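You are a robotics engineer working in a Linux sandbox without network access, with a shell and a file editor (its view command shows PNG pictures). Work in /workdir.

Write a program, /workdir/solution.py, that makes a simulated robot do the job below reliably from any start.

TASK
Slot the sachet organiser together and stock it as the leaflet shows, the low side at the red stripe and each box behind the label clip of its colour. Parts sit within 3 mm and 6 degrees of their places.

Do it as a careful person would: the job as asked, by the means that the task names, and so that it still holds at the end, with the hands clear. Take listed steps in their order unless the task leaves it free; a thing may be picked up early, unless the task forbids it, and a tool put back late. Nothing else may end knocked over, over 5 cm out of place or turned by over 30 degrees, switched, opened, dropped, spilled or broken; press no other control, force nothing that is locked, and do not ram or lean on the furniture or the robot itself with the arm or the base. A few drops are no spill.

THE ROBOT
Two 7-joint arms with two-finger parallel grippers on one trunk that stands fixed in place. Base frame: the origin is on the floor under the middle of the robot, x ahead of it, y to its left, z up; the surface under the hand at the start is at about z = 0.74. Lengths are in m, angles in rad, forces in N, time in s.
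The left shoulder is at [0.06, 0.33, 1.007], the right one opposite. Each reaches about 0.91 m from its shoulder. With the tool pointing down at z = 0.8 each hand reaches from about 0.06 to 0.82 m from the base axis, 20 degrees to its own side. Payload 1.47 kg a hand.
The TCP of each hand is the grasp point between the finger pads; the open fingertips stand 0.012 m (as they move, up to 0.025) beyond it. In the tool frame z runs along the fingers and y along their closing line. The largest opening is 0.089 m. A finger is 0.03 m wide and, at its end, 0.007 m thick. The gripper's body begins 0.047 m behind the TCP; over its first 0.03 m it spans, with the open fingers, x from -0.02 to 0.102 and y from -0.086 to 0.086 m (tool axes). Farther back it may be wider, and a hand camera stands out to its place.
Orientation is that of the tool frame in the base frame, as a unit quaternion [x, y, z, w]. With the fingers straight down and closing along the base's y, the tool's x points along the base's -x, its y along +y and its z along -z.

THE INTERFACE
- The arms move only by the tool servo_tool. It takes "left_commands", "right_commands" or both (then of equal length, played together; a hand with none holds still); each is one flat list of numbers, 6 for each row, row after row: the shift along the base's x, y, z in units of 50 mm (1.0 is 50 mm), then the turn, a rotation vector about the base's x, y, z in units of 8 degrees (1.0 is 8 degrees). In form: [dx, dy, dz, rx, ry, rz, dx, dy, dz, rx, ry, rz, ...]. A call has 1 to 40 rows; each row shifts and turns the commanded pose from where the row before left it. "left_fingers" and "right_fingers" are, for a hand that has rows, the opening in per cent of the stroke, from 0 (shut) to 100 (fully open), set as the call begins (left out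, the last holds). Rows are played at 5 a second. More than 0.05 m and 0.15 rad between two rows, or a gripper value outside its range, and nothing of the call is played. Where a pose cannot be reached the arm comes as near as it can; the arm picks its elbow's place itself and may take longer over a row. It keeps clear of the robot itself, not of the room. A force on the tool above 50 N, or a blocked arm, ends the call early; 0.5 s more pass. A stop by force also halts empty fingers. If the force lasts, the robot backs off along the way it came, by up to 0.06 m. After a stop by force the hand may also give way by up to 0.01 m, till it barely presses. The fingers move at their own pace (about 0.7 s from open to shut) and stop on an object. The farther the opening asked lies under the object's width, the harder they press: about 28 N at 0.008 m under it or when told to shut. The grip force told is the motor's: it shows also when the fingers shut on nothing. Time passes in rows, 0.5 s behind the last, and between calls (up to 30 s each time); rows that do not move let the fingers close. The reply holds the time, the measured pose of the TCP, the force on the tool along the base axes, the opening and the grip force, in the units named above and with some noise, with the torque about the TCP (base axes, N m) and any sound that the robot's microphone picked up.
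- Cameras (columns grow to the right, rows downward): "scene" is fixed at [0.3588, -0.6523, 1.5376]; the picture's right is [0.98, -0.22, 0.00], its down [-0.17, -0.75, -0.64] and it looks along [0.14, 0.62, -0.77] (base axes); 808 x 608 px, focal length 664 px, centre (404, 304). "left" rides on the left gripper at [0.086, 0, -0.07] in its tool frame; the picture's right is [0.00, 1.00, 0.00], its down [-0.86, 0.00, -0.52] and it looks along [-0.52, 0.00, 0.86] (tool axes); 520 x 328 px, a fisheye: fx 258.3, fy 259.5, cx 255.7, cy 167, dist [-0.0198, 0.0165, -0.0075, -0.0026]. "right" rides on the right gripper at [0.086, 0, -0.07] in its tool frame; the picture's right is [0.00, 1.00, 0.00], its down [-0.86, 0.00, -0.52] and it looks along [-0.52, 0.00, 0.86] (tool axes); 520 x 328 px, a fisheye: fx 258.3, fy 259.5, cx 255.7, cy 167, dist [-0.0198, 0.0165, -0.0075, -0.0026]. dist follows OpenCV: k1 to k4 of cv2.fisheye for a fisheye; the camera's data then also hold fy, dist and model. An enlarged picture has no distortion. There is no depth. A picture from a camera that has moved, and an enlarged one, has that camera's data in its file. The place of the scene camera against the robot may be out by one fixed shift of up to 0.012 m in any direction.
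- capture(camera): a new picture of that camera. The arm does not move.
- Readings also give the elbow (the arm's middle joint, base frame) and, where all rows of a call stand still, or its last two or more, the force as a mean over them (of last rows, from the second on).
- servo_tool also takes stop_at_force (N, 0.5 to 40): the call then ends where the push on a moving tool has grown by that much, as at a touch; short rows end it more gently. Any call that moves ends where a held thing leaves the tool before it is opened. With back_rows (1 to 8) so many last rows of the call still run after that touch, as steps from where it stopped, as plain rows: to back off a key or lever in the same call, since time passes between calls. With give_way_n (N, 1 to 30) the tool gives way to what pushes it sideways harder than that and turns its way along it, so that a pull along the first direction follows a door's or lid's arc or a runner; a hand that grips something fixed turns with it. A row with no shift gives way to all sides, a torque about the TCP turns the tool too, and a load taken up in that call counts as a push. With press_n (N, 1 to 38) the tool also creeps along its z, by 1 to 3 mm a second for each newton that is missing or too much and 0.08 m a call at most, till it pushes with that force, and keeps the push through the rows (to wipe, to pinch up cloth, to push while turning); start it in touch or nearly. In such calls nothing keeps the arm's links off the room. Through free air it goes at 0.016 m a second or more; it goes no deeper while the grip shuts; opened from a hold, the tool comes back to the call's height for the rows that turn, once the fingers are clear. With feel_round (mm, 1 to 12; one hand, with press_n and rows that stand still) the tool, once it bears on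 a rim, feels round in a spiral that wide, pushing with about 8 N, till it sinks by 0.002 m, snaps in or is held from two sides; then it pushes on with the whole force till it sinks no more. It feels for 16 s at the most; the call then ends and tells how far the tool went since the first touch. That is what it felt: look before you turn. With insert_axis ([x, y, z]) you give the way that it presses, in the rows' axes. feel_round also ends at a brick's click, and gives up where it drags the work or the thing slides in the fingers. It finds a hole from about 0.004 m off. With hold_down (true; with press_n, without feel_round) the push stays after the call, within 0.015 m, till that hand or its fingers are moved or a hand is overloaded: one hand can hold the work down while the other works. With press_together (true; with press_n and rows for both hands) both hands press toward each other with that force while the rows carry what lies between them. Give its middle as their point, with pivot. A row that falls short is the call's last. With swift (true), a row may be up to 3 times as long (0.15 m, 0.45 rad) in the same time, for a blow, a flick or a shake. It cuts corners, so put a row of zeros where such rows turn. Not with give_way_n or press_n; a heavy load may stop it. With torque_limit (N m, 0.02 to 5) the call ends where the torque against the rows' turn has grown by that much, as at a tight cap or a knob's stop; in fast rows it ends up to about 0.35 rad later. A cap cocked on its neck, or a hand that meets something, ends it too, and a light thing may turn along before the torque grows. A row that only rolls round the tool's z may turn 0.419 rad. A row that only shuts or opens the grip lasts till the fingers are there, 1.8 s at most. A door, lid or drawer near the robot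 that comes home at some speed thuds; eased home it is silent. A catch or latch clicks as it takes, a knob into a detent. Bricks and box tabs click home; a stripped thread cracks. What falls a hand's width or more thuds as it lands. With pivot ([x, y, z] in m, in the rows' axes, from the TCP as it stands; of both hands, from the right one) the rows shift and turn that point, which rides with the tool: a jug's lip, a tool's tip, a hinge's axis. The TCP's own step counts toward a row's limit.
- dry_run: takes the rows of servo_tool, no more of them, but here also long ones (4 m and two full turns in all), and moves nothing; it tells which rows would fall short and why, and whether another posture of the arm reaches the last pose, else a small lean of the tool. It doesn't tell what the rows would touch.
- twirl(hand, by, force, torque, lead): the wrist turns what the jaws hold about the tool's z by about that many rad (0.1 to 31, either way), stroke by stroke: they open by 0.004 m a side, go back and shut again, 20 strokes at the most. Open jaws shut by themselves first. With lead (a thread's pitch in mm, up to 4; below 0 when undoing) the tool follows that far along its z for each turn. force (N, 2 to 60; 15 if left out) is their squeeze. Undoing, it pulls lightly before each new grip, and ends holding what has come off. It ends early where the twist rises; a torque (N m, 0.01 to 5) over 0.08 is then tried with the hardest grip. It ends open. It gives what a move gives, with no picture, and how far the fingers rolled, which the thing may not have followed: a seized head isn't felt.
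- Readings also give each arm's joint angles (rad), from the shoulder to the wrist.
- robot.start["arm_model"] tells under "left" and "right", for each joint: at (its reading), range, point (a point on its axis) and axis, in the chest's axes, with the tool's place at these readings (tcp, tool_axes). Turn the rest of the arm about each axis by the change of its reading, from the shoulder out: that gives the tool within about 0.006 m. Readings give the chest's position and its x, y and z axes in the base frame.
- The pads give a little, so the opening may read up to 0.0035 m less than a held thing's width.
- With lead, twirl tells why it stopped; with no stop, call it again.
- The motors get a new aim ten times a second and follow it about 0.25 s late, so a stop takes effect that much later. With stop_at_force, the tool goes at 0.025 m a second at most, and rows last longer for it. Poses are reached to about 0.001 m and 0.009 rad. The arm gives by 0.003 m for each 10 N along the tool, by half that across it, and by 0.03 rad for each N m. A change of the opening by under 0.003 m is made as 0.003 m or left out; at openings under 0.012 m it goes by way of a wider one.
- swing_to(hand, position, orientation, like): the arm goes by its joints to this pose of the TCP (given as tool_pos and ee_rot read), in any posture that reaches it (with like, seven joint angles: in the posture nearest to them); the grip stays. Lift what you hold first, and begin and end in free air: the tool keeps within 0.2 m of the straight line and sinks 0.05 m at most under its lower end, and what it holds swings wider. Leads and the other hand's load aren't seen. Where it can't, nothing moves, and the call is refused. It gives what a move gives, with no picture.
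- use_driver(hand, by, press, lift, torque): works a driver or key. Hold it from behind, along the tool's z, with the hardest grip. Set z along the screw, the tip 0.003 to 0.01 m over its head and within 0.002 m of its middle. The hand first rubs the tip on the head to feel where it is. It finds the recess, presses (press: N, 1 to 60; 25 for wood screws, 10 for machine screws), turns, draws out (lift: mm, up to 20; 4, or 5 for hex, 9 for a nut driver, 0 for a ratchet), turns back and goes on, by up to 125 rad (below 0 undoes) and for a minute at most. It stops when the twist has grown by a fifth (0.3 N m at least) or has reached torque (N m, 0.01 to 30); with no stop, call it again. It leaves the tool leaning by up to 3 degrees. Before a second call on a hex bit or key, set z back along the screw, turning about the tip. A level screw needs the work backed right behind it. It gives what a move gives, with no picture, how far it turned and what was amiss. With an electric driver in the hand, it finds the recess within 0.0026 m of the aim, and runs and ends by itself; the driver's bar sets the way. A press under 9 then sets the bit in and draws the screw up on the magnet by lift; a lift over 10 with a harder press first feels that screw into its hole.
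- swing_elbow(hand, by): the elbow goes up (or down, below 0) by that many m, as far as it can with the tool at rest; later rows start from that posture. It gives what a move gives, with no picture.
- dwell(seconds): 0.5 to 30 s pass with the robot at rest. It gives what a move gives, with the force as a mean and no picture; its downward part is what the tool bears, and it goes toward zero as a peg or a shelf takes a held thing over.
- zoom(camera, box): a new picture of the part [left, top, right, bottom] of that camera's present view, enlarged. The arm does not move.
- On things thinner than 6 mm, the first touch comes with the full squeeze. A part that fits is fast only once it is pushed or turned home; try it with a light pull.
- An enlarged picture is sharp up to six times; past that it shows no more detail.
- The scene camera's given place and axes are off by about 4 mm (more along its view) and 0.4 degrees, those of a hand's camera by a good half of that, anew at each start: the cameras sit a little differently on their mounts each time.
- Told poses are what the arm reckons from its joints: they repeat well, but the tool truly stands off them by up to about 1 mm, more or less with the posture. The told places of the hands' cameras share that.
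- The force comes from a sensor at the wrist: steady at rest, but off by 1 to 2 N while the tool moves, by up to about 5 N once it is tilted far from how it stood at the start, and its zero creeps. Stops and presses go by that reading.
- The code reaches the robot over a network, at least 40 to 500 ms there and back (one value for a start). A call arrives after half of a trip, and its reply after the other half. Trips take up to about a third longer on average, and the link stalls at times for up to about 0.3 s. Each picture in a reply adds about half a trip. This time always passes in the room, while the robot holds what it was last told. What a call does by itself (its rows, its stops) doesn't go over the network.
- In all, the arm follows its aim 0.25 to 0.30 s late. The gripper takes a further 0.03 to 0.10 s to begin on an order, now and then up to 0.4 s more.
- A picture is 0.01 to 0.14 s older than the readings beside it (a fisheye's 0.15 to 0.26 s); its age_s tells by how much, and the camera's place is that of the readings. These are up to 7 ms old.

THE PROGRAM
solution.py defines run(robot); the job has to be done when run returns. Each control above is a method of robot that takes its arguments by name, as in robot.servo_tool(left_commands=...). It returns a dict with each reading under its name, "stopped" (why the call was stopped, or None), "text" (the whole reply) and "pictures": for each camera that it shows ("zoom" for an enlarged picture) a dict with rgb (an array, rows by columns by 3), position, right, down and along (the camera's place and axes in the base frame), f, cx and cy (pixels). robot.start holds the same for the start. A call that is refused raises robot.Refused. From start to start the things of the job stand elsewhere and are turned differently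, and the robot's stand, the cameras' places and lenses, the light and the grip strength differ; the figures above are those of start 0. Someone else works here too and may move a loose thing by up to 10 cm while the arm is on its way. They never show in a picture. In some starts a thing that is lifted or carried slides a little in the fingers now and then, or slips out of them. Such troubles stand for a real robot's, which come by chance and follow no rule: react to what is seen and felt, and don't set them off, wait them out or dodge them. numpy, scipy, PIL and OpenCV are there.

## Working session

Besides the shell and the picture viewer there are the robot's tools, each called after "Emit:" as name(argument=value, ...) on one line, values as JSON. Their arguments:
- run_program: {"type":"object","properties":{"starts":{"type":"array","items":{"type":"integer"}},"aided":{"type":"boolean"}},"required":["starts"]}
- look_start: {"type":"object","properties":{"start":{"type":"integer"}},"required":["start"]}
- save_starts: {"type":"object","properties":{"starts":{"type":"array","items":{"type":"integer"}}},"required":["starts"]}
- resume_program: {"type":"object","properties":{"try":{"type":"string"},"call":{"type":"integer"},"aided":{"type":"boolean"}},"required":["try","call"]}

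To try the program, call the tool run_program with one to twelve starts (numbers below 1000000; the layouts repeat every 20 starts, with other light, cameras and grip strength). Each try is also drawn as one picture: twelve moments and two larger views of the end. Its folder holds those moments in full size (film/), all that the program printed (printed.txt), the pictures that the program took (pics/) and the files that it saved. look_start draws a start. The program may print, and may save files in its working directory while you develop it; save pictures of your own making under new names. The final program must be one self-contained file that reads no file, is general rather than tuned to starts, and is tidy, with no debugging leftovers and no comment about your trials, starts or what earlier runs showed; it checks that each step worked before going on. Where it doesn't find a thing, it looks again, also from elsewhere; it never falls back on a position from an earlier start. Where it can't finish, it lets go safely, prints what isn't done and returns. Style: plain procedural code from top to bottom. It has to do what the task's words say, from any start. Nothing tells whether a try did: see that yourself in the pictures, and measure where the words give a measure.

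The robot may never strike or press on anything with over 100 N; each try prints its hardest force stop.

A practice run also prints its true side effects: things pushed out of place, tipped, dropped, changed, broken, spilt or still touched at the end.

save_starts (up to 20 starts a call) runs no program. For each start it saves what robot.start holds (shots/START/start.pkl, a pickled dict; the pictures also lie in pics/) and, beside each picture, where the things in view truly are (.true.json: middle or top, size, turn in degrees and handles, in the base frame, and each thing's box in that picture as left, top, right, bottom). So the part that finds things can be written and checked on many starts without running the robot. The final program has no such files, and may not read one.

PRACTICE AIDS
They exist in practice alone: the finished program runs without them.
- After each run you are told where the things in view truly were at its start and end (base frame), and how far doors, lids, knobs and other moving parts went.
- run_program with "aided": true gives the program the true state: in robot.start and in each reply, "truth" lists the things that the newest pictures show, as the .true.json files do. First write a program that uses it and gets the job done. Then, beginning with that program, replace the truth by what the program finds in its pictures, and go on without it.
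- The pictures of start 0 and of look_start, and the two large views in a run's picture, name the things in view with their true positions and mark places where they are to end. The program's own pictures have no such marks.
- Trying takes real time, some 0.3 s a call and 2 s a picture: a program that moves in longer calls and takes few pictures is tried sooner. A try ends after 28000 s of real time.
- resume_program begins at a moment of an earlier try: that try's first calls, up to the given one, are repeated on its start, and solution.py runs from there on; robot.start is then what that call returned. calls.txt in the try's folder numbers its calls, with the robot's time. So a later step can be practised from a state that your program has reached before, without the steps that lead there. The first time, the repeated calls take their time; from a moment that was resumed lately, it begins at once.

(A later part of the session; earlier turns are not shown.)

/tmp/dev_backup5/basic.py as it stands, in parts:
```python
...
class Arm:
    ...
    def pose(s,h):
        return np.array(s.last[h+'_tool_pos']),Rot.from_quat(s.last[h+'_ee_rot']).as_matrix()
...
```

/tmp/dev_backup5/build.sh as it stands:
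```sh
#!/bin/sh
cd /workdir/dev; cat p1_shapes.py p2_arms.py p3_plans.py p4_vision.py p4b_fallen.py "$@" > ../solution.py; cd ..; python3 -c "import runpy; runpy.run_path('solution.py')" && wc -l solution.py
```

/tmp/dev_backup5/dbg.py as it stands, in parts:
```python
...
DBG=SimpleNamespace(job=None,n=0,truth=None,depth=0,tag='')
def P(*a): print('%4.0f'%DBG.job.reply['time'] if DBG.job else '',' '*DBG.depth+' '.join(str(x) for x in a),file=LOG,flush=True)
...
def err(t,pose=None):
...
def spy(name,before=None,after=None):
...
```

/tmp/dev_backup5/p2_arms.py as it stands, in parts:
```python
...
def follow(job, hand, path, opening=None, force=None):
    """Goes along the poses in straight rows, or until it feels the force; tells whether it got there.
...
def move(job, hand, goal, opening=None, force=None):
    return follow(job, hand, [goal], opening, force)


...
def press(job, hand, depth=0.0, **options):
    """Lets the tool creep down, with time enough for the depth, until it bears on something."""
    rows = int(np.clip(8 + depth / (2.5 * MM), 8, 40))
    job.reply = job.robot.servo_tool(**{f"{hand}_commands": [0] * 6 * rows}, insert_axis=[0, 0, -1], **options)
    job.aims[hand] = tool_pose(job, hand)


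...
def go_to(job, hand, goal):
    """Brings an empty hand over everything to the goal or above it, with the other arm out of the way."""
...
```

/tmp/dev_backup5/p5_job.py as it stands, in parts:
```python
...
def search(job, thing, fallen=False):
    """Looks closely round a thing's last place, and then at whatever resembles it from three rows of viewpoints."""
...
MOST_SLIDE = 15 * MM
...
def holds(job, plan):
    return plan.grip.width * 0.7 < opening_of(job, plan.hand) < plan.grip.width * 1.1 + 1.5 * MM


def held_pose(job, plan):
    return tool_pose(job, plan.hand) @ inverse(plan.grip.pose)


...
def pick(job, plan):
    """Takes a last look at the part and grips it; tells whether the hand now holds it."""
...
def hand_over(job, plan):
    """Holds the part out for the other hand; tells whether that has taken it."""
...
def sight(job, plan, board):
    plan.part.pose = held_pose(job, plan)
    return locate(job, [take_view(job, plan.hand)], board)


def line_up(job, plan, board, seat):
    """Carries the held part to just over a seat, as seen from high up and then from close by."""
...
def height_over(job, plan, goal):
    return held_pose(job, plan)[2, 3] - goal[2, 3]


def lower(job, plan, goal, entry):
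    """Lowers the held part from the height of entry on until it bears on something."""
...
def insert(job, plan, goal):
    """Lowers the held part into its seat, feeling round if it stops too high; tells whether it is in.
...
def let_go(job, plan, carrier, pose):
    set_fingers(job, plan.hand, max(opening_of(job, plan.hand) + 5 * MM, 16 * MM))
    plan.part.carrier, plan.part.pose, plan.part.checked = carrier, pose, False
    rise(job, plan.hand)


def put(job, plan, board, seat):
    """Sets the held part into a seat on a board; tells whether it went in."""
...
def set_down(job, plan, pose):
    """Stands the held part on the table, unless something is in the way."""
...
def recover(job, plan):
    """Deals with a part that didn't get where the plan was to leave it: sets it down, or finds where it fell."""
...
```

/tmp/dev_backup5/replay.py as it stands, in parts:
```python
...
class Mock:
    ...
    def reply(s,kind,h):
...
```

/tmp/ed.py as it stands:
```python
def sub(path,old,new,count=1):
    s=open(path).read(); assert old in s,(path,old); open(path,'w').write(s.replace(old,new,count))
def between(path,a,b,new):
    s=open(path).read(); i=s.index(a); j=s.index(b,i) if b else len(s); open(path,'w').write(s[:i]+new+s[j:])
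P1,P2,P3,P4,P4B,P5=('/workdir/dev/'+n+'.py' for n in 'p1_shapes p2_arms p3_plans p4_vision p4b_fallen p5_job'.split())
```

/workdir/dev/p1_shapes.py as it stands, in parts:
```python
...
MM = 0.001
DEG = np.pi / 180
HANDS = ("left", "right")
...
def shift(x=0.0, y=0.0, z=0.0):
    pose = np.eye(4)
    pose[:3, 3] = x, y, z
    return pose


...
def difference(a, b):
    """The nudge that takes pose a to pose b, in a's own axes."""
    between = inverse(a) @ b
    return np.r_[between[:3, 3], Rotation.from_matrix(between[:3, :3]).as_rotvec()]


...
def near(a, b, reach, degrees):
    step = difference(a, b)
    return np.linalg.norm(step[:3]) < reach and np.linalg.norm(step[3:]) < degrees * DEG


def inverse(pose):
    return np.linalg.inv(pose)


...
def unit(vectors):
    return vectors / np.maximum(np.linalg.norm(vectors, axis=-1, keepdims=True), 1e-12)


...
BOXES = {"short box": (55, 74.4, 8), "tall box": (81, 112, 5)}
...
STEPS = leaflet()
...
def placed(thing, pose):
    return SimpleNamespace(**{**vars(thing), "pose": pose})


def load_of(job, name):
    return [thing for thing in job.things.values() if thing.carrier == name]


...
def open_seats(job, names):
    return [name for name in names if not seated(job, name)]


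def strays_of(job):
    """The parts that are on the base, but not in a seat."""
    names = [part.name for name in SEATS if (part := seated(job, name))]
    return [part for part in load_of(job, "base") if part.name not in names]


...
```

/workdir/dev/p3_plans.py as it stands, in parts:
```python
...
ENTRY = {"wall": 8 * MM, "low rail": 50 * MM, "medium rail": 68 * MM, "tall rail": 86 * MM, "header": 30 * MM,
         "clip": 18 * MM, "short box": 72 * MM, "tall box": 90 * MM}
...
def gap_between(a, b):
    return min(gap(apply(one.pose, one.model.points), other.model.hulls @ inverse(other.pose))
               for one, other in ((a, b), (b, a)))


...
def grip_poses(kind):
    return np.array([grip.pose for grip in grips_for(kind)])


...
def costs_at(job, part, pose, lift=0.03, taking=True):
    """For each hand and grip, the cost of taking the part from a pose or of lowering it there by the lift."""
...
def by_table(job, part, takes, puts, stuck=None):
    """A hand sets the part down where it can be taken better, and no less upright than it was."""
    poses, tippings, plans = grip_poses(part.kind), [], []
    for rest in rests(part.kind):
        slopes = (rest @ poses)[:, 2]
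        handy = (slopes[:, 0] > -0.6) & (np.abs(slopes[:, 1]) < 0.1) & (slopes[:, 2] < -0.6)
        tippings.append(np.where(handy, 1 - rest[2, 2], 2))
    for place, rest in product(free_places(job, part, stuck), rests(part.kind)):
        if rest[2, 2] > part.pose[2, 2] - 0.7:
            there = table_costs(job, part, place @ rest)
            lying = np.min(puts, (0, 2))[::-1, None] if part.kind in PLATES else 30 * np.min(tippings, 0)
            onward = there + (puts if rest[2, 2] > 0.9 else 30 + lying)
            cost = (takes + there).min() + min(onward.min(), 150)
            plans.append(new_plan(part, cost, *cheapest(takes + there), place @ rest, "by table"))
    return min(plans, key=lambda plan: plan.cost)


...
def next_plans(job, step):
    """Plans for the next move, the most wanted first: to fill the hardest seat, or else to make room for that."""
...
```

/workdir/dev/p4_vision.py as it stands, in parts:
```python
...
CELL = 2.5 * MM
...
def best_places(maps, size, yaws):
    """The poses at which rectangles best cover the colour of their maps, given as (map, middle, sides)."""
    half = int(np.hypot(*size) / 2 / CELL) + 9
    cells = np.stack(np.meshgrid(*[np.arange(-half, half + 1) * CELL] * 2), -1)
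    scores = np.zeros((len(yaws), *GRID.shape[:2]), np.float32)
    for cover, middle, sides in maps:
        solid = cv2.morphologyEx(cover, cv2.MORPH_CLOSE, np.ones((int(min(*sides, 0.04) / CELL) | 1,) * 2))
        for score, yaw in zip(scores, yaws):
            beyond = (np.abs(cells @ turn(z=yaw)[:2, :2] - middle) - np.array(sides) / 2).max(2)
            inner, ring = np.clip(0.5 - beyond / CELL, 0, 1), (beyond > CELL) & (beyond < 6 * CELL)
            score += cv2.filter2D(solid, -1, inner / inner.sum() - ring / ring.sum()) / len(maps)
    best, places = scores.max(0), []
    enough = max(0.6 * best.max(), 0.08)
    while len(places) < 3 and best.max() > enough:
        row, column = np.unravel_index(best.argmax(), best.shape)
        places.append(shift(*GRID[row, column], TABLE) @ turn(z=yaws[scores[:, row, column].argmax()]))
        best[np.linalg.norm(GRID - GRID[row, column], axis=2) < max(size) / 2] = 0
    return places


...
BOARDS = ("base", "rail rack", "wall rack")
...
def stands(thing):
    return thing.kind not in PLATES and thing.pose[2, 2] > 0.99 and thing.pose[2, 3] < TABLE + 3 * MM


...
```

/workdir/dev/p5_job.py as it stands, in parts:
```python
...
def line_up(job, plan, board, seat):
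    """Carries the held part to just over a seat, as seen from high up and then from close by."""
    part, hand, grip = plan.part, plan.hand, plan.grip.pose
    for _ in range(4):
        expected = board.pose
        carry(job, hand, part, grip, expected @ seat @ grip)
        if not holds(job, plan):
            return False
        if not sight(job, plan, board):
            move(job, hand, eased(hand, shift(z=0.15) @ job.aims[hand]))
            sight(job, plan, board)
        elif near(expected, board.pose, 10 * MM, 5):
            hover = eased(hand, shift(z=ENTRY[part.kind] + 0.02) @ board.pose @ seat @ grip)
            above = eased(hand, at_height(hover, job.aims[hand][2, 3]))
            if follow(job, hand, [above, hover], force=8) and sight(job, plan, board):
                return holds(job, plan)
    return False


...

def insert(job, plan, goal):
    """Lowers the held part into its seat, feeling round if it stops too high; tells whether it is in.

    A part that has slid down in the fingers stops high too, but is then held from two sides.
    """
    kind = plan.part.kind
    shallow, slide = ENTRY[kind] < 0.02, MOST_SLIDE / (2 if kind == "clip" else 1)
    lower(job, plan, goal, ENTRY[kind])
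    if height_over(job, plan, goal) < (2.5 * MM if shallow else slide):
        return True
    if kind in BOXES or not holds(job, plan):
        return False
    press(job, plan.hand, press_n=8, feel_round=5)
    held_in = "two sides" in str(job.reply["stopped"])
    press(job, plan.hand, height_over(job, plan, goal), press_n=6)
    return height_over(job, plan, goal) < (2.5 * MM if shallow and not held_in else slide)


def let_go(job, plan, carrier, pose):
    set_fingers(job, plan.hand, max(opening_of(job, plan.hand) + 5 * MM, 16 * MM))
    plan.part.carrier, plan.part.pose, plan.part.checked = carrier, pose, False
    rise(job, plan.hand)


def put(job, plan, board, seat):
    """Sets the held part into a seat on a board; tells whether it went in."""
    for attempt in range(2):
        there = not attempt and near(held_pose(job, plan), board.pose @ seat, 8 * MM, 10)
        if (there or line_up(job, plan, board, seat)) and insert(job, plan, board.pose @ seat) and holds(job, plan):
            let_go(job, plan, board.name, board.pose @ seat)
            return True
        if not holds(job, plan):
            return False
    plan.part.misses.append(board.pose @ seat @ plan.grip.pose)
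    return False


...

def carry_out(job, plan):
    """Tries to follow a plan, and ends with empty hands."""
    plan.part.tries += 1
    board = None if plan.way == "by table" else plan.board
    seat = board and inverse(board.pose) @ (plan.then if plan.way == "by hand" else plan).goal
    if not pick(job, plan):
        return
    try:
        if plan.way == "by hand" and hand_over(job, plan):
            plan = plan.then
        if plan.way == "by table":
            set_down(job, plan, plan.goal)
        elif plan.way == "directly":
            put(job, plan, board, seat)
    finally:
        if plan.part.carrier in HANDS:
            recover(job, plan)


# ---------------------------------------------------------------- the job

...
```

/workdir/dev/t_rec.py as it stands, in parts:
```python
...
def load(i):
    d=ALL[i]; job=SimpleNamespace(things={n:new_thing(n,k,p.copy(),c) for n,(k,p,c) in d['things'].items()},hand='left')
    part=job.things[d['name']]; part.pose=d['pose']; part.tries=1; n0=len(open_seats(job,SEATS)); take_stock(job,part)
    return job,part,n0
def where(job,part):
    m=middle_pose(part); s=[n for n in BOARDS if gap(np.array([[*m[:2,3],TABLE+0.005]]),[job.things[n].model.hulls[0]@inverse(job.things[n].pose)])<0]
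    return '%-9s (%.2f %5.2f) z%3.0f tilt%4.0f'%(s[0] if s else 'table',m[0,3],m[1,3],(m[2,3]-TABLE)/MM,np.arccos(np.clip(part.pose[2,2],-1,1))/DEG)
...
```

```bash
cd /workdir; cat dev/dbg.py; echo ------; cat dev/truth.py; echo -----; cat dev/x6.py; echo -----; cat dev/cfg.py; echo ----; cat /tmp/ed.py; echo ----; cat dev/t_rec.py
```

```text
import pickle, time, os, functools
LOG=open('log.txt','w') if 'runs' in os.getcwd() else None
DBG=SimpleNamespace(job=None,n=0,truth=None,depth=0,tag='')
def P(*a): print('%4.0f'%DBG.job.reply['time'] if DBG.job else '',' '*DBG.depth+' '.join(str(x) for x in a),file=LOG,flush=True)
def TR():
    return things_from_truth(DBG.truth) if DBG.truth else {}
def fmt(d): return '(%.1f %.1f %.1f|%.1f)'%(*(d[:3]/MM),d[5]/DEG)
def err(t,pose=None):
    T=TR(); pose=t.pose if pose is None else pose
    if not T: return ''
    if t.kind=='wall': c=min((x for x in T.values() if x.kind=='wall'),key=lambda x:distance(x.pose,pose))
    elif t.kind=='wall rack': return err(new_thing('wall','wall',pose@RACKS['wall rack'][0][2]))
    elif t.kind=='rail rack': return err(new_thing('low rail','low rail',pose@RACKS['rail rack'][0][2]))
    elif t.name in T: c=T[t.name]
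    else: return ''
    d=difference(pose,c.pose); d[5]=wrap(heading(c.pose)-heading(pose))
    if t.kind not in ('wall','base'): d[5]=wrap(2*d[5])/2
    return fmt(d)+(' tilt %s'%c.tilt if c.tilt else '')
class Spy:
    def __init__(s,r): s.r=r; s.start=r.start; s.Refused=r.Refused; DBG.truth=r.start.get('truth'); s.calls=0
    def __getattr__(s,k):
        f=getattr(s.r,k)
        def g(**kw):
            before=TR(); s.calls+=1
            if DBG.job and DBG.job.reply['time']>globals().get('LIMIT',1450) and not DBG.tag: DBG.tag='late'; raise RuntimeError('time')
            try: r=f(**kw)
            except s.Refused as e: P('REFUSED',k,str(e)[:150]); raise
            DBG.truth=r.get('truth')
            st=r.get('stopped')
            if st and 'feel_round' not in kw and 'press_n' not in kw: h=DBG.job.hand; P('STOP call',s.calls,k,'force' if 'as much as was asked' in st else st[:140],(np.array(r[h+'_tool_pos'])*1000).round(),np.round(r[h+'_ft_force']))
            if 'sound' in r.get('text','') : P('SOUND',[l for l in r['text'].split('\n') if 'sound' in l][:1])
            if 'feel_round' in kw: P('FEEL',[l for l in r['text'].split('\n') if 'first touch' in l])
            held=[t for t in DBG.job.things.values() if t.carrier in HANDS] if DBG.job else []
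            for n,t in TR().items():
                if n in before and not any(h.kind==t.kind for h in held) and (distance(t.pose,before[n].pose)>0.004 or abs(t.tilt-before[n].tilt)>4):
                    P('MOVED call',s.calls,k,n,(before[n].pose[:3,3]*1000).round(),'->',(t.pose[:3,3]*1000).round(),'dyaw %.0f'%(wrap(heading(t.pose)-heading(before[n].pose))/DEG),'tilt',t.tilt,'hand',np.round(DBG.job.aims[DBG.job.hand][:3,3]*1000))
            return r
        return g
def state(job): return dict(things={n:(t.kind,t.pose.copy(),t.carrier) for n,t in job.things.items()},mounts=dict(job.mounts),casts=dict(job.casts),filled={n:seated(job,n).name for n in SEATS if seated(job,n)},hand=job.hand)
_as_view=as_view
def as_view(hand,picture,tool,opening):
    DBG.n+=1; os.makedirs('v',exist_ok=True)
    pickle.dump(dict(picture,hand=hand,tool=tool,opening=opening,truth=DBG.truth,tag=DBG.tag,state=state(DBG.job),call=DBG.job.robot.calls),open('v/%03d.pkl'%DBG.n,'wb'))
    v=_as_view(hand,picture,tool,opening); v.n=DBG.n; return v
def spy(name,before=None,after=None):
    f=globals()[name]
    def g(*a,**k):
        if a and hasattr(a[0],'things'): DBG.job=a[0]
        if before: P(name,before(*a,**k)); DBG.depth+=1
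        try: r=f(*a,**k)
        finally: DBG.depth-=bool(before)
        if after:
            m=after(r,*a,**k)
            if m is not None: P(name,'=',m)
        return r
    globals()[name]=g
MERITS=[]
def inhand(job,plan): return err(plan.part,held_pose(job,plan))+' w %.1f'%(opening_of(job,plan.hand)/MM)
def _m(): r=' '.join('%.2f'%m for m in MERITS[:1])+('/'+' '.join('%.2f'%m for m in sorted(MERITS[1:])[::-1][:2]) if MERITS[1:] else ''); MERITS.clear(); return r
def gd(g): return '%s lean %.0f'%((g.pose[:3,3]/MM).round(),np.arctan2(g.pose[2,0],-g.pose[2,2])/DEG if abs(g.pose[2,1])<0.5 else 999)
spy('try_pose',after=lambda r,*a:MERITS.append(r[0]))
spy('locate',after=lambda r,job,views,t,*a:'%s v%d %s %s err %s'%(t.name,views[-1].n,bool(r),_m(),err(t)))
spy('calibrate',after=lambda r,job,h,*a:'%s %.2f %s %s'%(h,r,(difference(np.eye(4),job.mounts[h])/([MM]*3+[DEG]*3)).round(2),err(job.things['base'])))
spy('get_bearings',before=lambda job:'')
spy('search',before=lambda job,t,*a,**k:'%s call %d'%(t.name,job.robot.calls),after=lambda r,job,t,*a,**k:'%s on %s %s'%(t.name,t.carrier,mid_err(t,t.pose)))
spy('pick',before=lambda job,p:'%s %s cost %.1f grip %s call %d %s'%(p.part.name,p.hand,p.cost,gd(p.grip),job.robot.calls,p.way+(' to '+p.board.name if p.way!='by table' and p.board.name!='base' else '')),after=lambda r,job,p:'%s %s'%(r,inhand(job,p)))
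spy('put',before=lambda job,p,*a:'',after=lambda r,job,p,*a:'%s %s'%(r,err(p.part)))
spy('set_down',before=lambda job,p,pose:str(pose[:3,3].round(3)),after=lambda r,job,p,*a:'%s %s'%(p.part.carrier,err(p.part)))
spy('hand_over',before=lambda job,p:'at %s yaw %.0f to %s call %d'%(p.goal[:3,3].round(3),heading(p.goal)/DEG,gd(p.then.grip),job.robot.calls),after=lambda r,job,p:'%s %s'%(r,inhand(job,p.then if r else p)))
spy('sight',after=lambda r,job,p,*a:'hand '+inhand(job,p))
spy('insert',after=lambda r,job,p,goal:'%s h %.1f %s track %s'%(r,height_over(job,p,goal)/MM,err(p.part,goal),(difference(goal,held_pose(job,p))/([MM]*3+[DEG]*3)).round(1)))
spy('lower',after=lambda r,job,p,goal,e:'h %.1f'%(height_over(job,p,goal)/MM))
spy('recover',before=lambda job,p:'%s %s'%(p.part.name,inhand(job,p)))
spy('inspect',before=lambda job:'')
def seat_err(job,t):
    T=TR()
    return err(t,T['base'].pose@inverse(job.things['base'].pose)@t.pose) if T else ''
spy('measure',after=lambda r,job,views,t:'%s v%d %s %.2f %s true %s'%(t.name,views[-1].n,r[0],LAST[1],fmt(difference(t.pose,r[1])),seat_err(job,t)))
def final(job):
    T=TR()
    if not T: return
    B=T['base'].pose; out=[]
    for n,seat in SEATS.items():
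        e=err(new_thing(n,'wall' if 'slot' in n else job.things[n].kind,B@seat))
        if e: out.append(n+e)
    P('FINAL',' '.join(out))
_run=run
def run(robot):
    t0=time.time()
    try: _run(Spy(robot))
    finally: final(DBG.job); P('real %.0f s, calls %d, views %d'%(time.time()-t0,DBG.job.robot.calls,DBG.n))
def mid_err(t,pose):
    c=[x for x in (DBG.truth or []) if TRUE_NAMES.get(x['name'],x['name'].replace(' label',''))==t.name or (t.kind=='wall' and 'wall' in x['name'])]
    m=apply(pose,middle_of(t.kind)); s='mid %s tilt %.0f'%((m*1000).round(),np.arccos(np.clip(pose[2,2],-1,1))/DEG)
    if c: x=min(c,key=lambda x:np.linalg.norm(x['centre']-m)); s+=' TRUE d %s tilt %s'%(((x['centre']-m)*1000).round(),x['tilt'])
    return s
_ft=fit; LAST=[0,0]
def fit(*a,**k): r=_ft(*a,**k); LAST[1]=r[1]; return r
_fs=fit_seams
def fit_seams(*a): r=_fs(*a); LAST[1]=r[0]; return r
spy('fallen_pose',after=lambda r,job,views,t,*a:'%s v%d-%d %.2f %s'%(t.name,views[0].n,views[-1].n,r[0],mid_err(t,r[1])))
_carry_out=carry_out
def carry_out(job,plan):
    _carry_out(job,plan); os.makedirs('s',exist_ok=True); pickle.dump(state(job),open('s/%03d.pkl'%job.robot.calls,'wb'))
if globals().get('RESUME') or os.path.exists('/workdir/dev/resume.txt'):
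    def get_bearings(job):
        DBG.job=job; st=pickle.load(open('/workdir/runs/'+open('/workdir/dev/resume.txt').read().strip(),'rb'))
        job.mounts,job.casts,job.hand=st['mounts'],st['casts'],st['hand']
        job.things={k:new_thing(k,kind,pose,c) for k,(kind,pose,c) in st['things'].items()}
        for t in job.things.values(): t.checked=True
------


TRUE_NAMES = {'green tea box':'green box','spiced tea box':'red box','sweetener box':'pink box','sugar box':'brown box','organiser base':'base'}
def things_from_truth(truth):
    T={}; walls=[]
    for t in truth:
        n=TRUE_NAMES.get(t['name'],t['name'].replace(' label','')); yaw=t['yaw']*DEG; c=t['centre']
        kind='wall' if 'wall' in n else 'clip' if 'clip' in n else ('tall box' if t['size'][2]>0.1 else 'short box') if 'box' in n else n
        if kind=='wall': yaw+=np.pi/2; n='wall %d'%(len(walls)+1); walls.append(n)
        T[n]=SimpleNamespace(name=n,kind=kind,pose=shift(c[0],c[1],t['foot_top_z'][0])@turn(z=yaw),tilt=t['tilt'],size=t['size'])
    return T
def add_racks(T):
    w=[T['wall %d'%i].pose for i in (1,2,3,4)]
    p=w[0].copy(); p[:3,3]=np.mean([x[:3,3] for x in w],0); p[2,3]=0.74
    T['wall rack']=SimpleNamespace(name='wall rack',kind='wall rack',pose=p)
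    r=T['medium rail'].pose@shift(0,0.02,-0.004)
    T['rail rack']=SimpleNamespace(name='rail rack',kind='rail rack',pose=r)
    T['header']=SimpleNamespace(name='header',kind='header',pose=r@shift(0,0.06,0.016))
-----

# deliberate drops for practice
SEED=int(os.getcwd().split('start')[-1]) if 'runs' in os.getcwd() else 0
RNG=np.random.default_rng(SEED)
DROPS=set(RNG.choice(4,NDROP[0],replace=False))|set(4+RNG.choice(3,NDROP[1],replace=False))|set(7+RNG.choice(6,NDROP[2],replace=False))|({13} if NDROP[3] else set())|set(14+RNG.choice(6,NDROP[4],replace=False))
_carry=carry; _follow=follow
def carry(job,hand,part,grip,goal):
    k=20-len(open_seats(job,SEATS))
    if k not in DROPS: return _carry(job,hand,part,grip,goal)
    DROPS.discard(k)
    global follow
    def cut(job,hand,path,*a):
        global follow
        follow=_follow
        t=RNG.uniform(0,1); i=int(round(1+t*(len(path)-2))); P('DROP',part.name,'at',i,'of',len(path))
        _follow(job,hand,path[:i]+[shift(z=0.01)@path[i]@turn(*RNG.normal(size=3)*[.15,.08,.05])])
        _follow(job,hand,[job.aims[hand]@nudge(RNG.normal(size=6)*[.003,.003,0,.03,.03,.03])],0.089)
        job.reply=job.robot.dwell(seconds=1)
        return False
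    follow=cut
    return _carry(job,hand,part,grip,goal)
_inspect=inspect
def inspect(job):
    _inspect(job)
    if 20-len(open_seats(job,SEATS))>=STOPAT: raise RuntimeError('enough')
-----
NDROP=(0,0,3,1,3); STOPAT=99
----
def sub(path,old,new,count=1):
    s=open(path).read(); assert old in s,(path,old); open(path,'w').write(s.replace(old,new,count))
def between(path,a,b,new):
    s=open(path).read(); i=s.index(a); j=s.index(b,i) if b else len(s); open(path,'w').write(s[:i]+new+s[j:])
P1,P2,P3,P4,P4B,P5=('/workdir/dev/'+n+'.py' for n in 'p1_shapes p2_arms p3_plans p4_vision p4b_fallen p5_job'.split())
----
import sys; ARGS2=sys.argv[1:]; sys.argv=sys.argv[:1]
exec(open('/workdir/dev/t_drop.py').read())
exec(open('/workdir/dev/p4b_fallen.py').read()+open('/workdir/dev/p5_job.py').read())
ALL=[d for st in (1,2,3,4,5,6,7,8,10,12,13,16,19) for d in pickle.load(open(f'/tmp/drops{st}.pkl','rb'))]
def load(i):
    d=ALL[i]; job=SimpleNamespace(things={n:new_thing(n,k,p.copy(),c) for n,(k,p,c) in d['things'].items()},hand='left')
    part=job.things[d['name']]; part.pose=d['pose']; part.tries=1; n0=len(open_seats(job,SEATS)); take_stock(job,part)
    return job,part,n0
def where(job,part):
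    m=middle_pose(part); s=[n for n in BOARDS if gap(np.array([[*m[:2,3],TABLE+0.005]]),[job.things[n].model.hulls[0]@inverse(job.things[n].pose)])<0]
    return '%-9s (%.2f %5.2f) z%3.0f tilt%4.0f'%(s[0] if s else 'table',m[0,3],m[1,3],(m[2,3]-TABLE)/MM,np.arccos(np.clip(part.pose[2,2],-1,1))/DEG)
def recoverable(i,show=None):
    job,part,n0=load(i); out=[]; head='%3d L%-2d %-11s %s'%(i,ALL[i]['st'],part.name,where(job,part)); t0=time.time()
    end=lambda s:(job,part) if show else head+' %s '%s+' '.join(out)+(' END '+where(job,part) if s!='OK' else '')+' %.0fs'%(time.time()-t0)
    for _ in range(16):
        if part.carrier=='base' and part not in strays_of(job): return end('OK')
        step=next((s for s in STEPS if open_seats(job,s)),None)
        plan=next((p for p in next_plans(job,step) if p.cost<np.inf),None)
        if not plan: return end('STUCK')
        last=plan.then if plan.way=='by hand' else plan; plan.part.tries+=1; touch=plan.part is not part and gap_between(plan.part,part)<0.003
        plan.part.pose=last.goal; plan.part.carrier=None if plan.way in('by table','by push') else plan.board.name; job.hand=last.hand
        if touch or (plan.way=='by push' and plan.part is part): part.pose=fall(job,part,part.pose,np.zeros(3),np.zeros(3)); take_stock(job,part)
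        out.append('%s%.0f%s'%('' if plan.part is part else plan.part.name.replace(' ','')[:5]+':',plan.cost,{'directly':'d','by table':'t','by hand':'h','by push':'p'}[plan.way].upper() if plan.part is part else plan.way[3]))
    return end('LOOP')
PL=[i for i,d in enumerate(ALL) if d['things'][d['name']][0] in PLATES]
if ARGS2:
    for i in (PL[int(ARGS2[1])::int(ARGS2[2])] if ARGS2[0]=='plates' else range(int(ARGS2[1]),len(ALL),int(ARGS2[2])) if ARGS2[0]=='all' else map(int,ARGS2)): print(recoverable(i),flush=True)
```

```bash
cd /workdir; cat > /tmp/e1.py <<'EOF'
exec(open('/tmp/ed.py').read())
sub(P5,'''    for _ in range(4):
        expected = board.pose
''','''    for attempt in range(4):
        expected = board.pose
''')
sub(P5,'''force=8) and sight(job, plan, board):''','''force=8) and (sight(job, plan, board) or attempt):''')
between(P5,'def insert(job, plan, goal):','def let_go(','''def insert(job, plan, goal):
    """Lowers the held part into its seat, feeling round if it stops too high; tells whether it is in.

    A part that has slid down in the fingers stops high too, but is then held from two sides.
    """
    kind = plan.part.kind
    shallow, slide = ENTRY[kind] < 0.02, MOST_SLIDE / (2 if kind == "clip" else 1)
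    lower(job, plan, goal, ENTRY[kind])
    if height_over(job, plan, goal) < (2.5 * MM if shallow else slide):
        return True
    if not holds(job, plan):
        return False
    press(job, plan.hand, press_n=8, feel_round=5)
    held_in = "two sides" in str(job.reply["stopped"])
    press(job, plan.hand, height_over(job, plan, goal), press_n=6)
    return height_over(job, plan, goal) < (2.5 * MM if shallow and not held_in else slide)


def stock(job, plan, goal):
    """Lowers a held box into its cell; the height of a stop tells whether it has met the front or the back."""
    entry, backward = ENTRY[plan.part.kind], job.things["base"].pose[:3, 1]
    for _ in range(4):
        lower(job, plan, goal, entry)
        height = height_over(job, plan, goal)
        if height < MOST_SLIDE or not holds(job, plan):
            break
        goal = shift(*backward * (2.5 * MM if height < entry - 9 * MM else -2.5 * MM)) @ goal
    return height < MOST_SLIDE


''')
sub(P5,'''    for attempt in range(2):
        there = not attempt and near(held_pose(job, plan), board.pose @ seat, 8 * MM, 10)
        if (there or line_up(job, plan, board, seat)) and insert(job, plan, board.pose @ seat) and holds(job, plan):
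''','''    enter = stock if plan.part.kind in BOXES else insert
    for attempt in range(2):
        there = not attempt and near(held_pose(job, plan), board.pose @ seat, 8 * MM, 10)
        if (there or line_up(job, plan, board, seat)) and enter(job, plan, board.pose @ seat) and holds(job, plan):
''')
between(P5,'def carry_out(job, plan):','# ---------------------------------------------------------------- the job','''def bring(job, plan):
    """Tries to carry a part to where the plan wants it, and ends with empty hands."""
    board = None if plan.way == "by table" else plan.board
    seat = board and inverse(board.pose) @ (plan.then if plan.way == "by hand" else plan).goal
    if not pick(job, plan):
        return
    try:
        if plan.way == "by hand" and hand_over(job, plan):
            plan = plan.then
        if plan.way == "by table":
            set_down(job, plan, plan.goal)
        elif plan.way == "directly":
            put(job, plan, board, seat)
    finally:
        if plan.part.carrier in HANDS:
            recover(job, plan)


def shove(job, plan):
    """Pushes a part along with shut fingers, and looks where it has got to."""
    above, start, *_, end = plan.path
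    go_to(job, plan.hand, above)
    move(job, plan.hand, above, 0)
    if follow(job, plan.hand, [start, end], force=5):
        plan.part.pose = plan.goal
    else:
        plan.part.misses.append(start)
    move(job, plan.hand, shift(*unit((start - end)[:3, 3]) * 4 * MM) @ job.aims[plan.hand])
    search(job, plan.part, fallen=True)


def carry_out(job, plan):
    """Follows a plan, and then looks again at any fallen part that may have leant on the one that was moved."""
    leaning = [part for part in strays_of(job) + load_of(job, None) if part.kind not in BOARDS
               and part is not plan.part and not stands(part) and gap_between(part, plan.part) < 4 * MM]
    plan.part.tries += 1
    (shove if plan.way == "by push" else bring)(job, plan)
    for part in leaning:
        search(job, part, fallen=True)


''')
D='/workdir/dev/dbg.py'
sub(D,"spy('lower',","""spy('stock',after=lambda r,job,p,goal:'%s h %.1f %s track %s'%(r,height_over(job,p,goal)/MM,err(p.part,goal),(difference(goal,held_pose(job,p))/([MM]*3+[DEG]*3)).round(1)))
spy('shove',before=lambda job,p:'%s %s cost %.1f call %d from %s to %s z %s'%(p.part.name,p.hand,p.cost,job.robot.calls,(p.path[1][:3,3]*1000).round(),(p.path[-1][:3,3]*1000).round(),p.path[1][:3,2].round(2)))
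spy('lower',""")
sub(D,"try: r=f(**kw)\n","t0=time.time()\n            try: r=f(**kw); DBG.t[k]=DBG.t.get(k,0)+time.time()-t0\n")
sub(D,"depth=0,tag='')","depth=0,tag='',t={})")
sub(D,"P('real %.0f s, calls %d, views %d'%(time.time()-t0,DBG.job.robot.calls,DBG.n))","P('real %.0f s, calls %d, views %d'%(time.time()-t0,DBG.job.robot.calls,DBG.n),'cpu %.0f'%time.process_time(),{k:round(v) for k,v in DBG.t.items()})")
EOF
python3 /tmp/e1.py; export OMP_NUM_THREADS=1; timeout 500 python3 dev/t_rec.py 56 57
```

```text
 56 L2  red clip    table     (0.39 -0.18) z 11 tilt 180 LOOP yello:9t 88T 82T 82T 82T 82T 82T 82T 82T 82T 82T 82T 82T 82T 82T 82T END table     (0.32  0.27) z 11 tilt 180 57s
 57 L2  red clip    table     (0.38 -0.10) z  6 tilt  90 OK 51T 16T bluec:1e yello:1e green:1e 1D 8s
```

```bash
cd /workdir; cat > /tmp/d56.py <<'EOF'
import sys; sys.argv=sys.argv[:1]
exec(open('/workdir/dev/t_rec.py').read())
job,part,n0=load(56)
for it in range(4):
    step=next((s for s in STEPS if open_seats(job,s)),None)
    plan=next((p for p in next_plans(job,step) if p.cost<np.inf),None)
    print(plan.part.name,plan.way,plan.cost,plan.hand,where(job,placed(plan.part,plan.goal)))
    if plan.part is part:
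        takes=costs_at(job,part,part.pose); poses=grip_poses('clip')
        ok=np.argwhere(takes<np.inf)
        print(' takes',[(h,i,round(takes[h,i],1),(part.pose@poses[i])[2,:3].round(2).tolist()) for h,i in ok][:40])
    plan.part.pose=plan.goal; plan.part.carrier=None; plan.part.tries+=1
EOF
export OMP_NUM_THREADS=1; timeout 500 python3 /tmp/d56.py
```

```text
yellow clip by table 9.042790854308134 left table     (0.32 -0.24) z 11 tilt   0
red clip by table 88.36316913862638 right table     (0.32  0.27) z 11 tilt 180
 takes [(np.int64(0), np.int64(346), np.float64(12.5), [0.5, 0.0, -0.87]), (np.int64(0), np.int64(347), np.float64(12.5), [-0.5, -0.0, -0.87]), (np.int64(0), np.int64(348), np.float64(12.2), [0.71, 0.0, -0.71]), (np.int64(0), np.int64(350), np.float64(13.9), [0.87, 0.0, -0.5]), (np.int64(1), np.int64(386), np.float64(12.2), [0.5, -0.0, -0.87]), (np.int64(1), np.int64(387), np.float64(12.1), [-0.5, 0.0, -0.87]), (np.int64(1), np.int64(388), np.float64(8.1), [0.71, -0.0, -0.71])]
red clip by table 81.62944223445746 right table     (0.32  0.27) z 11 tilt 180
 takes [(np.int64(0), np.int64(324), np.float64(5.8), [-0.0, -0.0, -1.0]), (np.int64(0), np.int64(325), np.float64(5.8), [0.0, 0.0, -1.0]), (np.int64(0), np.int64(326), np.float64(5.8), [-0.5, -0.0, -0.87]), (np.int64(0), np.int64(327), np.float64(5.8), [0.5, 0.0, -0.87]), (np.int64(0), np.int64(329), np.float64(7.3), [0.71, 0.0, -0.71]), (np.int64(0), np.int64(344), np.float64(5.8), [0.0, -0.0, -1.0]), (np.int64(0), np.int64(345), np.float64(5.8), [-0.0, 0.0, -1.0]), (np.int64(0), np.int64(346), np.float64(5.8), [0.5, -0.0, -0.87]), (np.int64(0), np.int64(347), np.float64(5.2), [-0.5, 0.0, -0.87]), (np.int64(0), np.int64(348), np.float64(7.6), [0.71, -0.0, -0.71]), (np.int64(0), np.int64(364), np.float64(4.7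), [-0.0, -0.0, -1.0]), (np.int64(0), np.int64(384), np.float64(4.9), [0.0, -0.0, -1.0]), (np.int64(1), np.int64(324), np.float64(4.4), [-0.0, -0.0, -1.0]), (np.int64(1), np.int64(325), np.float64(5.5), [0.0, 0.0, -1.0]), (np.int64(1), np.int64(344), np.float64(4.4), [0.0, -0.0, -1.0]), (np.int64(1), np.int64(345), np.float64(5.5), [-0.0, 0.0, -1.0]), (np.int64(1), np.int64(364), np.float64(3.3), [-0.0, -0.0, -1.0]), (np.int64(1), np.int64(365), np.float64(3.3), [0.0, 0.0, -1.0]), (np.int64(1), np.int64(384), np.float64(3.3), [0.0, -0.0, -1.0]), (np.int64(1), np.int64(385), np.float64(3.3), [-0.0, 0.0, -1.0]), (np.int64(1), np.int64(386), np.float64(4.2), [0.5, -0.0, -0.87]), (np.int64(1), np.int64(387), np.float64(4.2), [-0.5, 0.0, -0.87]), (np.int64(1), np.int64(388), np.float64(5.3), [0.71, -0.0, -0.71]), (np.int64(1), np.int64(390), np.float64(7.0), [0.87, -0.0, -0.5])]
red clip by table 81.62944223445746 right table     (0.32  0.27) z 11 tilt 180
 takes [(np.int64(0), np.int64(324), np.float64(5.8), [-0.0, -0.0, -1.0]), (np.int64(0), np.int64(325), np.float64(5.8), [0.0, 0.0, -1.0]), (np.int64(0), np.int64(326), np.float64(5.8), [-0.5, -0.0, -0.87]), (np.int64(0), np.int64(327), np.float64(5.8), [0.5, 0.0, -0.87]), (np.int64(0), np.int64(329), np.float64(7.3), [0.71, 0.0, -0.71]), (np.int64(0), np.int64(344), np.float64(5.8), [0.0, -0.0, -1.0]), (np.int64(0), np.int64(345), np.float64(5.8), [-0.0, 0.0, -1.0]), (np.int64(0), np.int64(346), np.float64(5.8), [0.5, -0.0, -0.87]), (np.int64(0), np.int64(347), np.float64(5.2), [-0.5, 0.0, -0.87]), (np.int64(0), np.int64(348), np.float64(7.6), [0.71, -0.0, -0.71]), (np.int64(0), np.int64(364), np.float64(4.7), [-0.0, -0.0, -1.0]), (np.int64(0), np.int64(384), np.float64(4.9), [0.0, -0.0, -1.0]), (np.int64(1), np.int64(324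), np.float64(4.4), [-0.0, -0.0, -1.0]), (np.int64(1), np.int64(325), np.float64(5.5), [0.0, 0.0, -1.0]), (np.int64(1), np.int64(344), np.float64(4.4), [0.0, -0.0, -1.0]), (np.int64(1), np.int64(345), np.float64(5.5), [-0.0, 0.0, -1.0]), (np.int64(1), np.int64(364), np.float64(3.3), [-0.0, -0.0, -1.0]), (np.int64(1), np.int64(365), np.float64(3.3), [0.0, 0.0, -1.0]), (np.int64(1), np.int64(384), np.float64(3.3), [0.0, -0.0, -1.0]), (np.int64(1), np.int64(385), np.float64(3.3), [-0.0, 0.0, -1.0]), (np.int64(1), np.int64(386), np.float64(4.2), [0.5, -0.0, -0.87]), (np.int64(1), np.int64(387), np.float64(4.2), [-0.5, 0.0, -0.87]), (np.int64(1), np.int64(388), np.float64(5.3), [0.71, -0.0, -0.71]), (np.int64(1), np.int64(390), np.float64(7.0), [0.87, -0.0, -0.5])]
```

```bash
cd /workdir; python3 - <<'EOF'
exec(open('/tmp/ed.py').read())
sub(P3,"else 30 + lying)","else 30 * (1 - rest[2, 2]) + lying)")
sub(P4,'''    half = int(np.hypot(*size) / 2 / CELL) + 9
''','''    half = int(np.hypot(*size) / 2 / CELL) + 9
''')
EOF
export OMP_NUM_THREADS=1; (timeout 500 python3 dev/t_rec.py 56 57 > /tmp/o1.txt &  cat /tmp/d3.py; wait; cat /tmp/o1.txt); cat runs/024_start152/log.txt | head -80
```

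```text
import sys; k=int(sys.argv[1]); sys.argv=sys.argv[:1]
exec(open('/workdir/dev/t_rec.py').read())
I=[i for i in range(len(ALL)) if i not in PL]
I=[57]+[i for i in I if where(*load(i)[:2]).startswith('table')][::4]
for i in I[k::2]: print(recoverable(i),flush=True)
 56 L2  red clip    table     (0.39 -0.18) z 11 tilt 180 OK yello:9t 89T 23T bluec:1e green:1e 1D 11s
 57 L2  red clip    table     (0.38 -0.10) z  6 tilt  90 OK 51T 16T bluec:1e yello:1e green:1e 1D 9s
   0 get_bearings 
  24  locate = base v8 True 0.00/0.53 err (-1.5 -1.8 0.0|-0.6)
  46  locate = base v10 True 0.36/0.39 err (2.2 -2.4 0.0|-0.4)
  46  calibrate = right 0.59 [ 0.37 -3.66  2.87  0.02 -0.02  0.02] (-0.0 1.0 0.0|-0.4)
  74  locate = base v13 True 0.62 err (-1.8 2.7 0.0|-0.8)
  74  calibrate = left 0.67 [ 2.05  0.55  1.29 -0.03 -0.02 -0.02] (-0.0 1.3 0.0|-0.8)
  74  locate = rail rack v8 True 0.00/0.50 0.33 err (-0.8 -0.7 0.0|0.1)
  74  locate = wall rack v8 True 0.00/0.48 0.36 err (-1.4 0.2 0.0|-0.3)
  74  locate = blue box v8 True 0.00/0.72 0.30 err 
  74  locate = green box v8 True 0.00/0.66 0.64 err (-1.0 2.6 0.0|0.1)
  74  locate = yellow box v8 True 0.00/0.46 0.46 err 
  74  locate = pink box v8 True 0.00/0.67 0.22 err (1.3 -1.8 0.0|0.4)
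  74  locate = red box v8 True 0.00/0.62 0.22 err (-0.7 0.4 0.0|-0.5)
  74  locate = brown box v8 True 0.00/0.69 0.22 err (-1.2 2.0 0.0|-0.4)
  74  locate = blue clip v8 True 0.00/0.62 err 
  74  locate = green clip v8 True 0.00/0.63 err (1.6 1.7 0.0|-0.8)
  74  locate = yellow clip v8 True 0.00/0.64 err 
  74  locate = pink clip v8 True 0.00/0.53 err (0.7 1.9 0.0|-0.5)
  74  locate = red clip v8 True 0.00/0.54 err (1.6 0.7 0.0|0.3)
  74  locate = brown clip v8 True 0.00/0.64 err (1.3 2.0 0.0|0.2)
  74 pick wall 1 left cost 15.1 grip [-48.   0.  52.] lean 20 call 42 by hand
 109  locate = wall rack v15 True 0.56 err (-0.2 0.4 0.0|-0.6)
 119 pick = True (-0.3 -0.2 -0.4|0.5) w 4.8
 119 hand_over at [0.36  0.    0.963] yaw -90 to [52.  0. 92.] lean -30 call 49
 142 hand_over = True (2.0 -0.2 -1.9|0.2) tilt 2 w 4.8
 142 put 
 151  locate = base v17 True 0.66/0.75 0.69 err (-0.7 0.5 0.0|-0.3)
 151  sight = hand (2.8 3.2 -3.9|-0.5) tilt 4 w 4.8
 156  locate = base v18 True 0.69 err (-0.9 0.2 0.0|-0.4)
 156  sight = hand (1.6 1.9 -1.4|-0.4) tilt 2 w 4.8
 161  lower = h -0.0
 161  insert = True h -0.0 (0.9 0.7 0.0|-0.4) track [ 0.3 -0.2 -0.  -0.1 -0.2 -0.1]
 164 put = True (0.9 0.7 0.0|-0.4)
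 164 pick wall 2 right cost 2.6 grip [ 4.  0. 74.] lean -10 call 67 directly
 169  locate = wall rack v19 True 0.61 err (-0.2 -39.6 0.0|-0.4)
 177 pick = True (-0.5 -0.5 0.4|0.1) w 5.2
 177 put 
 183  locate = base v20 True 0.78/0.76 0.63 err (-0.8 0.9 0.0|-0.5)
 183  sight = hand (5.3 5.8 -6.8|0.8) tilt 8 w 4.8
 189  locate = base v21 True 0.53 err (-1.2 1.3 0.0|-0.5)
 189  sight = hand (2.3 3.1 -2.8|0.6) tilt 4 w 4.8
 194  lower = h 5.9
 194  FEEL ['the right tool went since the first touch: [-0.0017, -0.0009, -0.006]']
 200  insert = True h -0.1 (1.7 1.5 0.0|0.5) tilt 1 track [ 1.5  0.1 -0.1 -0.8  0.1  0. ]
 203 put = True (2.0 0.6 0.0|0.5)
 203 pick wall 3 right cost 0.8 grip [ 4.  0. 74.] lean -10 call 83 directly
 208  locate = wall rack v22 True 0.64 err (-0.6 -78.5 0.0|0.5)
 220 pick = True (-1.7 -0.5 -0.0|-0.5) w 4.8
 220 put 
 220  STOP call 90 servo_tool stopped in row 27 (right hand): the held thing left the tool; the commanded pose is now the measured one [668. -12. 942.] [-1.  0.  1.]
 226 put = False (-0.6 -38.9 0.0|-0.5)
 226 recover wall 3 (-65.1 22.6 -113.7|-13.2) tilt 24 w 0.0
 226  MOVED call 91 servo_tool wall 3 [724. -59. 754.] -> [744. -37. 754.] dyaw 86 tilt 90 hand [668. -12. 942.]
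 227  search wall 3 call 91
 241   locate = base v25 True 0.76/0.80 0.53 err (-0.2 1.0 0.0|-0.4)
 241   fallen_pose = wall 3 v23-25 0.77 mid [745. -38. 756.] tilt 90 TRUE d [-1.  1. -0.] tilt 90
 269   fallen_pose = wall 3 v23-28 0.78 mid [745. -38. 756.] tilt 90 TRUE d [-1.  1. -0.] tilt 90
 269  search = wall 3 on base mid [745. -38. 756.] tilt 90 TRUE d [-1.  1. -0.] tilt 90
 269 pick wall 2 right cost 2.7 grip [ 4.  0. 74.] lean -10 call 110 directly to wall rack
 278  locate = base v29 True 0.69/0.69 0.58 err (-1.3 1.3 0.0|-0.5)
 287 pick = True (1.6 -0.3 0.3|0.5) w 4.8
 287 put 
 294  locate = wall rack v30 True 0.00/0.62 0.27 err (-0.4 -118.9 0.0|-0.3)
 294  sight = hand (2.2 0.2 0.0|0.6) w 4.8
 299  locate = wall rack v31 True 0.62 err (2.0 -41.2 28.0|-0.2) tilt 1
 299  sight = hand (1.8 -0.6 0.4|-0.0) tilt 1 w 4.8
 304  lower = h -0.4
 304  insert = True h -0.4 (2.1 -0.2 0.0|0.8) track [ 0.5  0.2 -0.4 -0.1  0.1  0.3]
 307 put = True (2.1 -0.2 0.0|0.8)
 307 pick wall 1 left cost 2.7 grip [ 4.  0. 74.] lean 10 call 125 directly to wall rack
 315  locate = base v32 True 0.58 err (-0.2 1.3 0.0|-0.6)
 323 pick = True (0.9 0.3 0.4|-0.3) w 4.8
 323 put 
 327  locate = wall rack v33 True 0.85/0.59 err (-0.5 -39.3 0.0|0.6)
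 327  sight = hand (5.0 -5.4 -5.1|-0.2) tilt 8 w 4.8
 332  locate = wall rack v34 True 0.59 err (1.0 -1.9 26.0|179.8) tilt 4
 332  sight = hand (2.7 -3.3 -2.1|-0.4) tilt 4 w 4.8
 337  lower = h -0.3
 337  insert = True h -0.3 (-0.1 0.8 0.0|-0.2) track [-1.3  0.3 -0.3 -0.2 -0.1  0.2]
 341 put = True (-0.3 -0.2 0.0|-0.2)
```

```bash
cd /workdir; echo "024_start152/s/110.pkl" > dev/resume.txt; echo "LIMIT=720" > dev/cfg.py; sh dev/build.sh p5_job.py truth.py dbg.py cfg.py; export OMP_NUM_THREADS=1; (nohup python3 /tmp/d3.py 0 > /tmp/o_d3a.txt 2>&1; nohup python3 /tmp/d3.py 1 > /tmp/o_d3b.txt 2>&1) > /dev/null 2>&1 &
```

```text
1914 solution.py
```

Emit:
resume_program(try="024_start152", call=110, aided=true)

```text
start 152: the program ran to its end; ended at 724 s after 166 calls; force stops 0; side effects: none; picture: runs/029_start152/film.png
truly, at the start (base frame, m): organiser base middle [0.681, 0.03, 0.747], turned 74.0 degrees; sloping wall middle [0.6, -0.175, 0.797], turned -82.0 degrees; sloping wall middle [0.606, -0.214, 0.797], turned -82.0 degrees; sloping wall middle [0.611, -0.254, 0.797], turned -82.0 degrees; sloping wall middle [0.617, -0.293, 0.797], turned -82.0 degrees; low rail middle [0.639, 0.385, 0.769], turned -104.0 degrees; medium rail middle [0.678, 0.375, 0.778], turned -104.0 degrees; tall rail middle [0.716, 0.365, 0.787], turned -104.0 degrees; green label clip middle [0.428, -0.006, 0.751], turned -94.0 degrees; green tea box middle [0.445, 0.294, 0.777], turned 178.0 degrees; red label clip middle [0.497, -0.102, 0.751], turned -60.0 degrees; spiced tea box middle [0.468, -0.278, 0.777], turned -102.0 degrees; pink label clip middle [0.509, 0.296, 0.751], turned -121.0 degrees; sweetener box middle [0.472, 0.378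, 0.777], turned 148.0 degrees; brown label clip middle [0.542, 0.059, 0.751], turned -91.0 degrees; sugar box middle [0.45, -0.409, 0.796], turned -150.0 degrees
truly, at the end (base frame, m): organiser base middle [0.676, 0.03, 0.747], turned 72.0 degrees; sloping wall middle [0.71, 0.131, 0.795], turned 72.0 degrees; sloping wall middle [0.687, 0.063, 0.795], turned 72.0 degrees; sloping wall middle [0.642, -0.071, 0.795], turned 72.0 degrees; sloping wall middle [0.665, -0.004, 0.795], turned 72.0 degrees; low rail middle [0.731, 0.012, 0.779], turned 72.0 degrees; medium rail middle [0.677, 0.029, 0.788], turned 72.0 degrees; tall rail middle [0.622, 0.047, 0.797], turned 72.0 degrees; green label clip middle [0.428, -0.006, 0.751], turned -94.0 degrees; green tea box middle [0.445, 0.294, 0.777], turned 178.0 degrees; red label clip middle [0.497, -0.102, 0.751], turned -60.0 degrees; spiced tea box middle [0.468, -0.278, 0.777], turned -102.0 degrees; pink label clip middle [0.509, 0.296, 0.751], turned -121.0 degrees; sweetener box middle [0.472, 0.378, 0.777], turned 148.0 degrees; brown label clip middle [0.542, 0.059, 0.751], turned -91.0 degrees; sugar box middle [0.45, -0.409, 0.796], turned -150.0 degrees
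Stopped, because time. Not done: green clip, red clip, pink clip, brown clip, blue clip, yellow clip, header, brown box, blue box, yellow box, green box, red box, pink box
```

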